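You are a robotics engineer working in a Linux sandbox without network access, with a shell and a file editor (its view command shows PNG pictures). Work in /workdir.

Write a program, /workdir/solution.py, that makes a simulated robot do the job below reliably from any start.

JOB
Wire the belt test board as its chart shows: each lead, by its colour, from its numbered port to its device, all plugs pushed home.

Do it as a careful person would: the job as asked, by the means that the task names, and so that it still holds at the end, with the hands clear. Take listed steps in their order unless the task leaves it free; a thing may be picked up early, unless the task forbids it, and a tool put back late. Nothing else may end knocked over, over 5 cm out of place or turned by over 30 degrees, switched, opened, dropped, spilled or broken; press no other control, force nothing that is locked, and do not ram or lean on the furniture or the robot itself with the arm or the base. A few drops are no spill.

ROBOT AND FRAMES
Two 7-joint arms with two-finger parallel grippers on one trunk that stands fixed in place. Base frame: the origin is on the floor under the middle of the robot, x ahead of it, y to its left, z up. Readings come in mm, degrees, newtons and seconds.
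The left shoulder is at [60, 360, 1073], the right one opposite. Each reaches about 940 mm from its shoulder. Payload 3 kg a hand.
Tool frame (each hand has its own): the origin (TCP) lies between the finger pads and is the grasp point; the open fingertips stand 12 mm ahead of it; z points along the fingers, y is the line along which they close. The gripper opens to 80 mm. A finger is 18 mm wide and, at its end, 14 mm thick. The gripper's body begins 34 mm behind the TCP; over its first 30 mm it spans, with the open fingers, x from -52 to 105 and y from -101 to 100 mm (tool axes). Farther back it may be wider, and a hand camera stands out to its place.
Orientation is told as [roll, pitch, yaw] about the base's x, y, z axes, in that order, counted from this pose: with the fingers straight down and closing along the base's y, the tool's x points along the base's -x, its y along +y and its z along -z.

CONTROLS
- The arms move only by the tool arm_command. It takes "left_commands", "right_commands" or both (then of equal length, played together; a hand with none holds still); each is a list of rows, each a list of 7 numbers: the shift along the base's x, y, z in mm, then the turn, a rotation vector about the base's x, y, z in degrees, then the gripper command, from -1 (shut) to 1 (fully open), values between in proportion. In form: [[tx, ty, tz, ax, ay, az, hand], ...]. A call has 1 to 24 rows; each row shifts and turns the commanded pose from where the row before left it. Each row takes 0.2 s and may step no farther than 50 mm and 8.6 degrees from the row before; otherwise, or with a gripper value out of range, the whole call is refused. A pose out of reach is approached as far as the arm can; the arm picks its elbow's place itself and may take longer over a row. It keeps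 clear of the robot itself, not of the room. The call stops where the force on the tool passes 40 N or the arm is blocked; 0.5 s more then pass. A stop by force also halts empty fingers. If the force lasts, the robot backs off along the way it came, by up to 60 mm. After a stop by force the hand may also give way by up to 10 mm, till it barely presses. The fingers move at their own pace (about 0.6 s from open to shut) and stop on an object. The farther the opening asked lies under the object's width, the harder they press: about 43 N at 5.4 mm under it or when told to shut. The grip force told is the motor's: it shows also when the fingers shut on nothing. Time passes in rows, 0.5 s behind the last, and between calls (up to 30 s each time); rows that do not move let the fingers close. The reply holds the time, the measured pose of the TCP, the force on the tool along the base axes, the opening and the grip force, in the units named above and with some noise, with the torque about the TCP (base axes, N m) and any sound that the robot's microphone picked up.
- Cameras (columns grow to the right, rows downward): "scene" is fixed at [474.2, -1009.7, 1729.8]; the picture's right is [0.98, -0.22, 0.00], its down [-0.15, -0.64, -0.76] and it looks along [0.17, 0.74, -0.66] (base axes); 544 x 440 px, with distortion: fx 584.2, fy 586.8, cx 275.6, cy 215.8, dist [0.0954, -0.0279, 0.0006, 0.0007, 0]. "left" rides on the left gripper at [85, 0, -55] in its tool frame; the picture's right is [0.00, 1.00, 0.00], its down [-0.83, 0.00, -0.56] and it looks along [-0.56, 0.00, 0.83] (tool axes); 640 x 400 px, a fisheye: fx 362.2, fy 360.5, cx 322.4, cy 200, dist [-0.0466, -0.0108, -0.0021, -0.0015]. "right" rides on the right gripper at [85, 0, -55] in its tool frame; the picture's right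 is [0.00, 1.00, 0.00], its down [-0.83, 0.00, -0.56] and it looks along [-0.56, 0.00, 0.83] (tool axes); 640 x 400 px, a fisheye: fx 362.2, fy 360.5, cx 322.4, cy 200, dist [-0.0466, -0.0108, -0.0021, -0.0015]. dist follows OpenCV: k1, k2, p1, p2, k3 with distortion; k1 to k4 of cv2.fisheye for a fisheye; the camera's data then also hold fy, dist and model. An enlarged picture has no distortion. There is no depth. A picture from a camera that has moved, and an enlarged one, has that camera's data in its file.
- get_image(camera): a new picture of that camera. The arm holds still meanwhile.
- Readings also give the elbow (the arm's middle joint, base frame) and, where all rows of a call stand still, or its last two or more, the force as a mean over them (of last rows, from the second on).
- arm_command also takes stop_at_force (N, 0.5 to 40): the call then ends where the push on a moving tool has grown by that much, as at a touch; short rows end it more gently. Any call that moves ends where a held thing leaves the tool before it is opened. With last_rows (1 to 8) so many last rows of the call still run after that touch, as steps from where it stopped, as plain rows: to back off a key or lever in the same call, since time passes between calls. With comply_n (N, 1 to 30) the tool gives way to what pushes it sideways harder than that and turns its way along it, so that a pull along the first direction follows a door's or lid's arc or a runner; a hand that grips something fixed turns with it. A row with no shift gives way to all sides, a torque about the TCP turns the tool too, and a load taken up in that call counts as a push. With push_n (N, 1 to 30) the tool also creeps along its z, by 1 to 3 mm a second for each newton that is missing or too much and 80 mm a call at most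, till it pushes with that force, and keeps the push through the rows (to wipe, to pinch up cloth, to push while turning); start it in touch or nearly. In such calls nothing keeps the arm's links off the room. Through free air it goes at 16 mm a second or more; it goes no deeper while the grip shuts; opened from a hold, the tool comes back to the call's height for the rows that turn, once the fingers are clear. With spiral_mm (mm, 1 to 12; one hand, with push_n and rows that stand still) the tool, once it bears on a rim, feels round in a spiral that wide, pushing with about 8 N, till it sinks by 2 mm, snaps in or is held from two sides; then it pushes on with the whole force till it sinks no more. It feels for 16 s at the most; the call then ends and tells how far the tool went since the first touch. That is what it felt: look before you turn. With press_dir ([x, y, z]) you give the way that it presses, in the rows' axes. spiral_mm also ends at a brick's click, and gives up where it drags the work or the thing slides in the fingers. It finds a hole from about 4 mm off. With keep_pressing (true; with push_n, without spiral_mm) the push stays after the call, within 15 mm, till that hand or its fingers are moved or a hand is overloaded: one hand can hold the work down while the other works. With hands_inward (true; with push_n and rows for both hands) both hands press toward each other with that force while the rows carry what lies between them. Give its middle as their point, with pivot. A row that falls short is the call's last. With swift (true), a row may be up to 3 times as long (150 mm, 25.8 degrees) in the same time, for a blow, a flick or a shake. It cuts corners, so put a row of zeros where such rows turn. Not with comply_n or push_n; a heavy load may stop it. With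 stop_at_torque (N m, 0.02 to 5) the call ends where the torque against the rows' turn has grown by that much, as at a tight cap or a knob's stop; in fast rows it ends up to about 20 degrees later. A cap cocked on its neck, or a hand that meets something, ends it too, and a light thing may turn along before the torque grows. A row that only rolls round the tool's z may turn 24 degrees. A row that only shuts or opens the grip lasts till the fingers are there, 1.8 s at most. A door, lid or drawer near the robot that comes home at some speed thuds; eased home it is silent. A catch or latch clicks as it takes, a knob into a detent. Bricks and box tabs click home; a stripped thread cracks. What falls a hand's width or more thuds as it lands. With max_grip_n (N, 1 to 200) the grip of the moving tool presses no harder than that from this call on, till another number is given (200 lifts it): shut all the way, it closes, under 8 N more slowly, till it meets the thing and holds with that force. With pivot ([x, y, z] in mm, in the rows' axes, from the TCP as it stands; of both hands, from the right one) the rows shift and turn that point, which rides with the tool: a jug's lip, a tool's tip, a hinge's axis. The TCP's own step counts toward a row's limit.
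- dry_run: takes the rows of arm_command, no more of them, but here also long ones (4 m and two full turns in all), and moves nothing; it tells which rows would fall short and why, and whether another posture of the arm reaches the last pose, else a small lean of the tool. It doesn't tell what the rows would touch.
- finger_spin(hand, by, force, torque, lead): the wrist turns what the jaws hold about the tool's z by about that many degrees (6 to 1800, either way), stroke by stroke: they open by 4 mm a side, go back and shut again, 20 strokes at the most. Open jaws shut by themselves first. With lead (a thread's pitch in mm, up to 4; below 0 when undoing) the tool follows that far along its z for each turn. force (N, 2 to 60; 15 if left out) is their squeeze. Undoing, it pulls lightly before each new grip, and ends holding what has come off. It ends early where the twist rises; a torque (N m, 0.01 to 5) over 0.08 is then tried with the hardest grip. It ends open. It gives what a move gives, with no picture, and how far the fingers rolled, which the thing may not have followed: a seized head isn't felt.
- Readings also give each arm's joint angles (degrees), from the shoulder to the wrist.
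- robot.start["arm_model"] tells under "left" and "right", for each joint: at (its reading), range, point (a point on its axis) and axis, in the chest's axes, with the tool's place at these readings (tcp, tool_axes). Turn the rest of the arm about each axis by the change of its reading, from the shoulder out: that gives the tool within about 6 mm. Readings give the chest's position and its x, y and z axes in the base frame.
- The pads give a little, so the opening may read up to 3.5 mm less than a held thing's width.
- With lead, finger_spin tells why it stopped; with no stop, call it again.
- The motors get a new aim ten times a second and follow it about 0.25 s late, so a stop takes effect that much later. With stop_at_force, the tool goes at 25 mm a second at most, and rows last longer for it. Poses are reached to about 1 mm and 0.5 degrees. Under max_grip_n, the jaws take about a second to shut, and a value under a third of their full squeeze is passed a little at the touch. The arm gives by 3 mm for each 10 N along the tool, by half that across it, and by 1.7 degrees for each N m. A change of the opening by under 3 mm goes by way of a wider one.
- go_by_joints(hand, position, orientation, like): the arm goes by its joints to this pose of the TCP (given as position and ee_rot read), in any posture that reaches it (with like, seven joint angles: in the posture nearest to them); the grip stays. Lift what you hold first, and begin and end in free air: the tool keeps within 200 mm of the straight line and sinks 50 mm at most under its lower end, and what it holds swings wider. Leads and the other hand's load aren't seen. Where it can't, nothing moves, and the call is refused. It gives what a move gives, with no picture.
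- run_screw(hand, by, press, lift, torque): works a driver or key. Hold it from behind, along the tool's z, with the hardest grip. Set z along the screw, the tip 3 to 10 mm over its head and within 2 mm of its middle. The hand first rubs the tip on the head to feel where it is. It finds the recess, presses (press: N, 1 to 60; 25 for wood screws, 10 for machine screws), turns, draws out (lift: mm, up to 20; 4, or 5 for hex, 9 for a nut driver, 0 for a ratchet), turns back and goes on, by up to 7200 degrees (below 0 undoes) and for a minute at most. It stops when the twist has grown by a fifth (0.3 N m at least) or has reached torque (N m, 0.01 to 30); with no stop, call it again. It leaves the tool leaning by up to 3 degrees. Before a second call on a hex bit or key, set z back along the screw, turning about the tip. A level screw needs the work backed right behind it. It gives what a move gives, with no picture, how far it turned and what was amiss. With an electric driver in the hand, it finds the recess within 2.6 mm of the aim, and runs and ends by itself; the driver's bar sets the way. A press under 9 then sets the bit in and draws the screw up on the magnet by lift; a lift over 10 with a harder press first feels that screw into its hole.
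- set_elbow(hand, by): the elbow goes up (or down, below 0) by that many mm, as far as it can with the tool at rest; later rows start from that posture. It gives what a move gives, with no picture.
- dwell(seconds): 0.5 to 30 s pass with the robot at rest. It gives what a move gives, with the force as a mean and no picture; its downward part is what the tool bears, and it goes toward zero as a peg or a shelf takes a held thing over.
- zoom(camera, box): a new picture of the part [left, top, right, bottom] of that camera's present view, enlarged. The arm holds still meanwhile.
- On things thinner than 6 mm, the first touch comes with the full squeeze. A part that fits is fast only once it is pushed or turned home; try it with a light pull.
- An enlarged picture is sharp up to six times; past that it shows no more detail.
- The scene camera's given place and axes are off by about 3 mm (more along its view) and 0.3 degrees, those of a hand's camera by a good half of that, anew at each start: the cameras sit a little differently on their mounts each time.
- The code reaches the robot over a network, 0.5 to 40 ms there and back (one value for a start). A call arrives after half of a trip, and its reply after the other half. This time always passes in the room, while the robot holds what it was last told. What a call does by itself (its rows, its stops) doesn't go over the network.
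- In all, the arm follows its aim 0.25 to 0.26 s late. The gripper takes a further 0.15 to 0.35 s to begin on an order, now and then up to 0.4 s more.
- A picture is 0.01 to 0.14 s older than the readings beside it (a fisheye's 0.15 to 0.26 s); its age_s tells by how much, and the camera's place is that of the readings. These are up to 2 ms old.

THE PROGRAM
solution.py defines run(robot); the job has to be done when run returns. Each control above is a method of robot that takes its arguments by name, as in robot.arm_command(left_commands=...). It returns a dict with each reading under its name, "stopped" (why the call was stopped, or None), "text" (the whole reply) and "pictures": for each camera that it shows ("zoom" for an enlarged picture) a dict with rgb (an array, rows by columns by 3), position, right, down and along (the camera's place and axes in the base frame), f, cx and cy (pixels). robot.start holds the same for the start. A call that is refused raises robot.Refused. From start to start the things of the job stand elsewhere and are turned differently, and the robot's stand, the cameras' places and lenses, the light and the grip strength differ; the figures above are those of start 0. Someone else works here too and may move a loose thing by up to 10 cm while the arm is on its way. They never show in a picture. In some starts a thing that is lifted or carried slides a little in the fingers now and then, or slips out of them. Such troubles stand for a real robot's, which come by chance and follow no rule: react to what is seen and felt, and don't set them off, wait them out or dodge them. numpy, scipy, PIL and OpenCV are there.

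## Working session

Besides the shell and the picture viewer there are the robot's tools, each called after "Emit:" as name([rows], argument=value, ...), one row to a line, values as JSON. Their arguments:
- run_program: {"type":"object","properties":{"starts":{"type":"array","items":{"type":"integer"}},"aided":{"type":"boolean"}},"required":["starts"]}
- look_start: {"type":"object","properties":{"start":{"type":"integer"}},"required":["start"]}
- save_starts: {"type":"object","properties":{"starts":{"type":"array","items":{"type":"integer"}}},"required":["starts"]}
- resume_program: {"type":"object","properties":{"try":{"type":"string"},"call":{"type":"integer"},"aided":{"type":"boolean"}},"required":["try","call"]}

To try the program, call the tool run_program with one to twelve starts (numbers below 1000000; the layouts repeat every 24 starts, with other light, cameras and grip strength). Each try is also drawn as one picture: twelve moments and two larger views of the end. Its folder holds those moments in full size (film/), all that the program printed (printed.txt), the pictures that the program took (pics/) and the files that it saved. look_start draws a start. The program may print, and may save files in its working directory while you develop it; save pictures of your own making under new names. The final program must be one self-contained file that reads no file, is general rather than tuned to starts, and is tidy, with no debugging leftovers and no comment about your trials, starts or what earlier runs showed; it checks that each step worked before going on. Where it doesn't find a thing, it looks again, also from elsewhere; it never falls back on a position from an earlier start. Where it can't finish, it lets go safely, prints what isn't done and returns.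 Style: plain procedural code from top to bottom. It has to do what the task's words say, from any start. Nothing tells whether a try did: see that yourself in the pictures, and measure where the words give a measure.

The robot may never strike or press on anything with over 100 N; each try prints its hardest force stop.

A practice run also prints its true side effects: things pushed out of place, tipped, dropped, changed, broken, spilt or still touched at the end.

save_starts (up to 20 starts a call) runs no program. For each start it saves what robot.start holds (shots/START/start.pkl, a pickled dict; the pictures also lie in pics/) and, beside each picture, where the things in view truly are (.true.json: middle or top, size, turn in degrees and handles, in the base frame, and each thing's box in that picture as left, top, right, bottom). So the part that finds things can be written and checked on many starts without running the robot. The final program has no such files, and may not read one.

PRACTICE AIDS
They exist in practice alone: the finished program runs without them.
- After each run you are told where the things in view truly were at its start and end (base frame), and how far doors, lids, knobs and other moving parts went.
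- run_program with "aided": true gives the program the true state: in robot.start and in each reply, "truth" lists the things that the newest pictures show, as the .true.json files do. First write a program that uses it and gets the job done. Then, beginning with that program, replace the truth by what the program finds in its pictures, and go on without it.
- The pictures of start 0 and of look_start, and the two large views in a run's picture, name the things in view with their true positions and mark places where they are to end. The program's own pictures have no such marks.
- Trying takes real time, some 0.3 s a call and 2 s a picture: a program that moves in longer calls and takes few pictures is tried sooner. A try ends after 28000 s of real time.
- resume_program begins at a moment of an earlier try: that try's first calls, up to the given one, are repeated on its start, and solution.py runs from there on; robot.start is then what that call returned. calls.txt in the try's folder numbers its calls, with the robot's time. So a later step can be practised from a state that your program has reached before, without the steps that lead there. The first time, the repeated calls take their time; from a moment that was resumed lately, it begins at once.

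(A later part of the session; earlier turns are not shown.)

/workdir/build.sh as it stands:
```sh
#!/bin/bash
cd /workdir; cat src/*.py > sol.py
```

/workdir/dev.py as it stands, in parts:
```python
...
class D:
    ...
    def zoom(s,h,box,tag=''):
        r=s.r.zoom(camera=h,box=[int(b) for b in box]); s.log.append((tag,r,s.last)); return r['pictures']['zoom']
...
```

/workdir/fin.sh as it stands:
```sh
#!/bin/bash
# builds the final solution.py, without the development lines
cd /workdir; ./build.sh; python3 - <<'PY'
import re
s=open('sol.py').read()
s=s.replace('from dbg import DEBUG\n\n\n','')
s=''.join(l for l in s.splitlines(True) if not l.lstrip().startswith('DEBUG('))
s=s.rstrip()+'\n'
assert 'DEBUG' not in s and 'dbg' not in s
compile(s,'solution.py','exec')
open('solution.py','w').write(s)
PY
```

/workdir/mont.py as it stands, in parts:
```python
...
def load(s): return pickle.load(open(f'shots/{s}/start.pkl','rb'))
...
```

View /workdir/runs/039_start131/film.png

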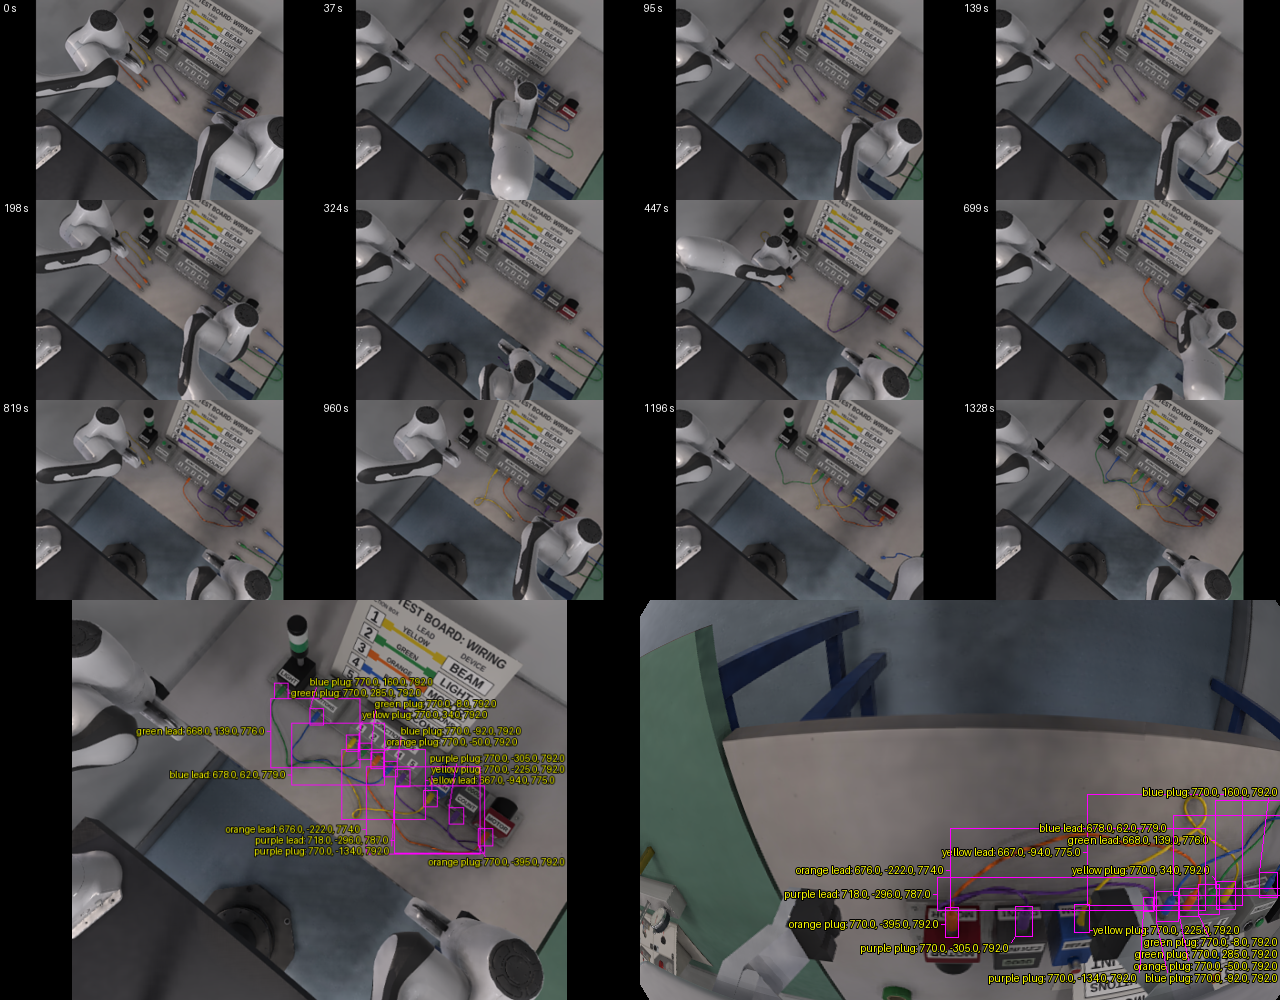

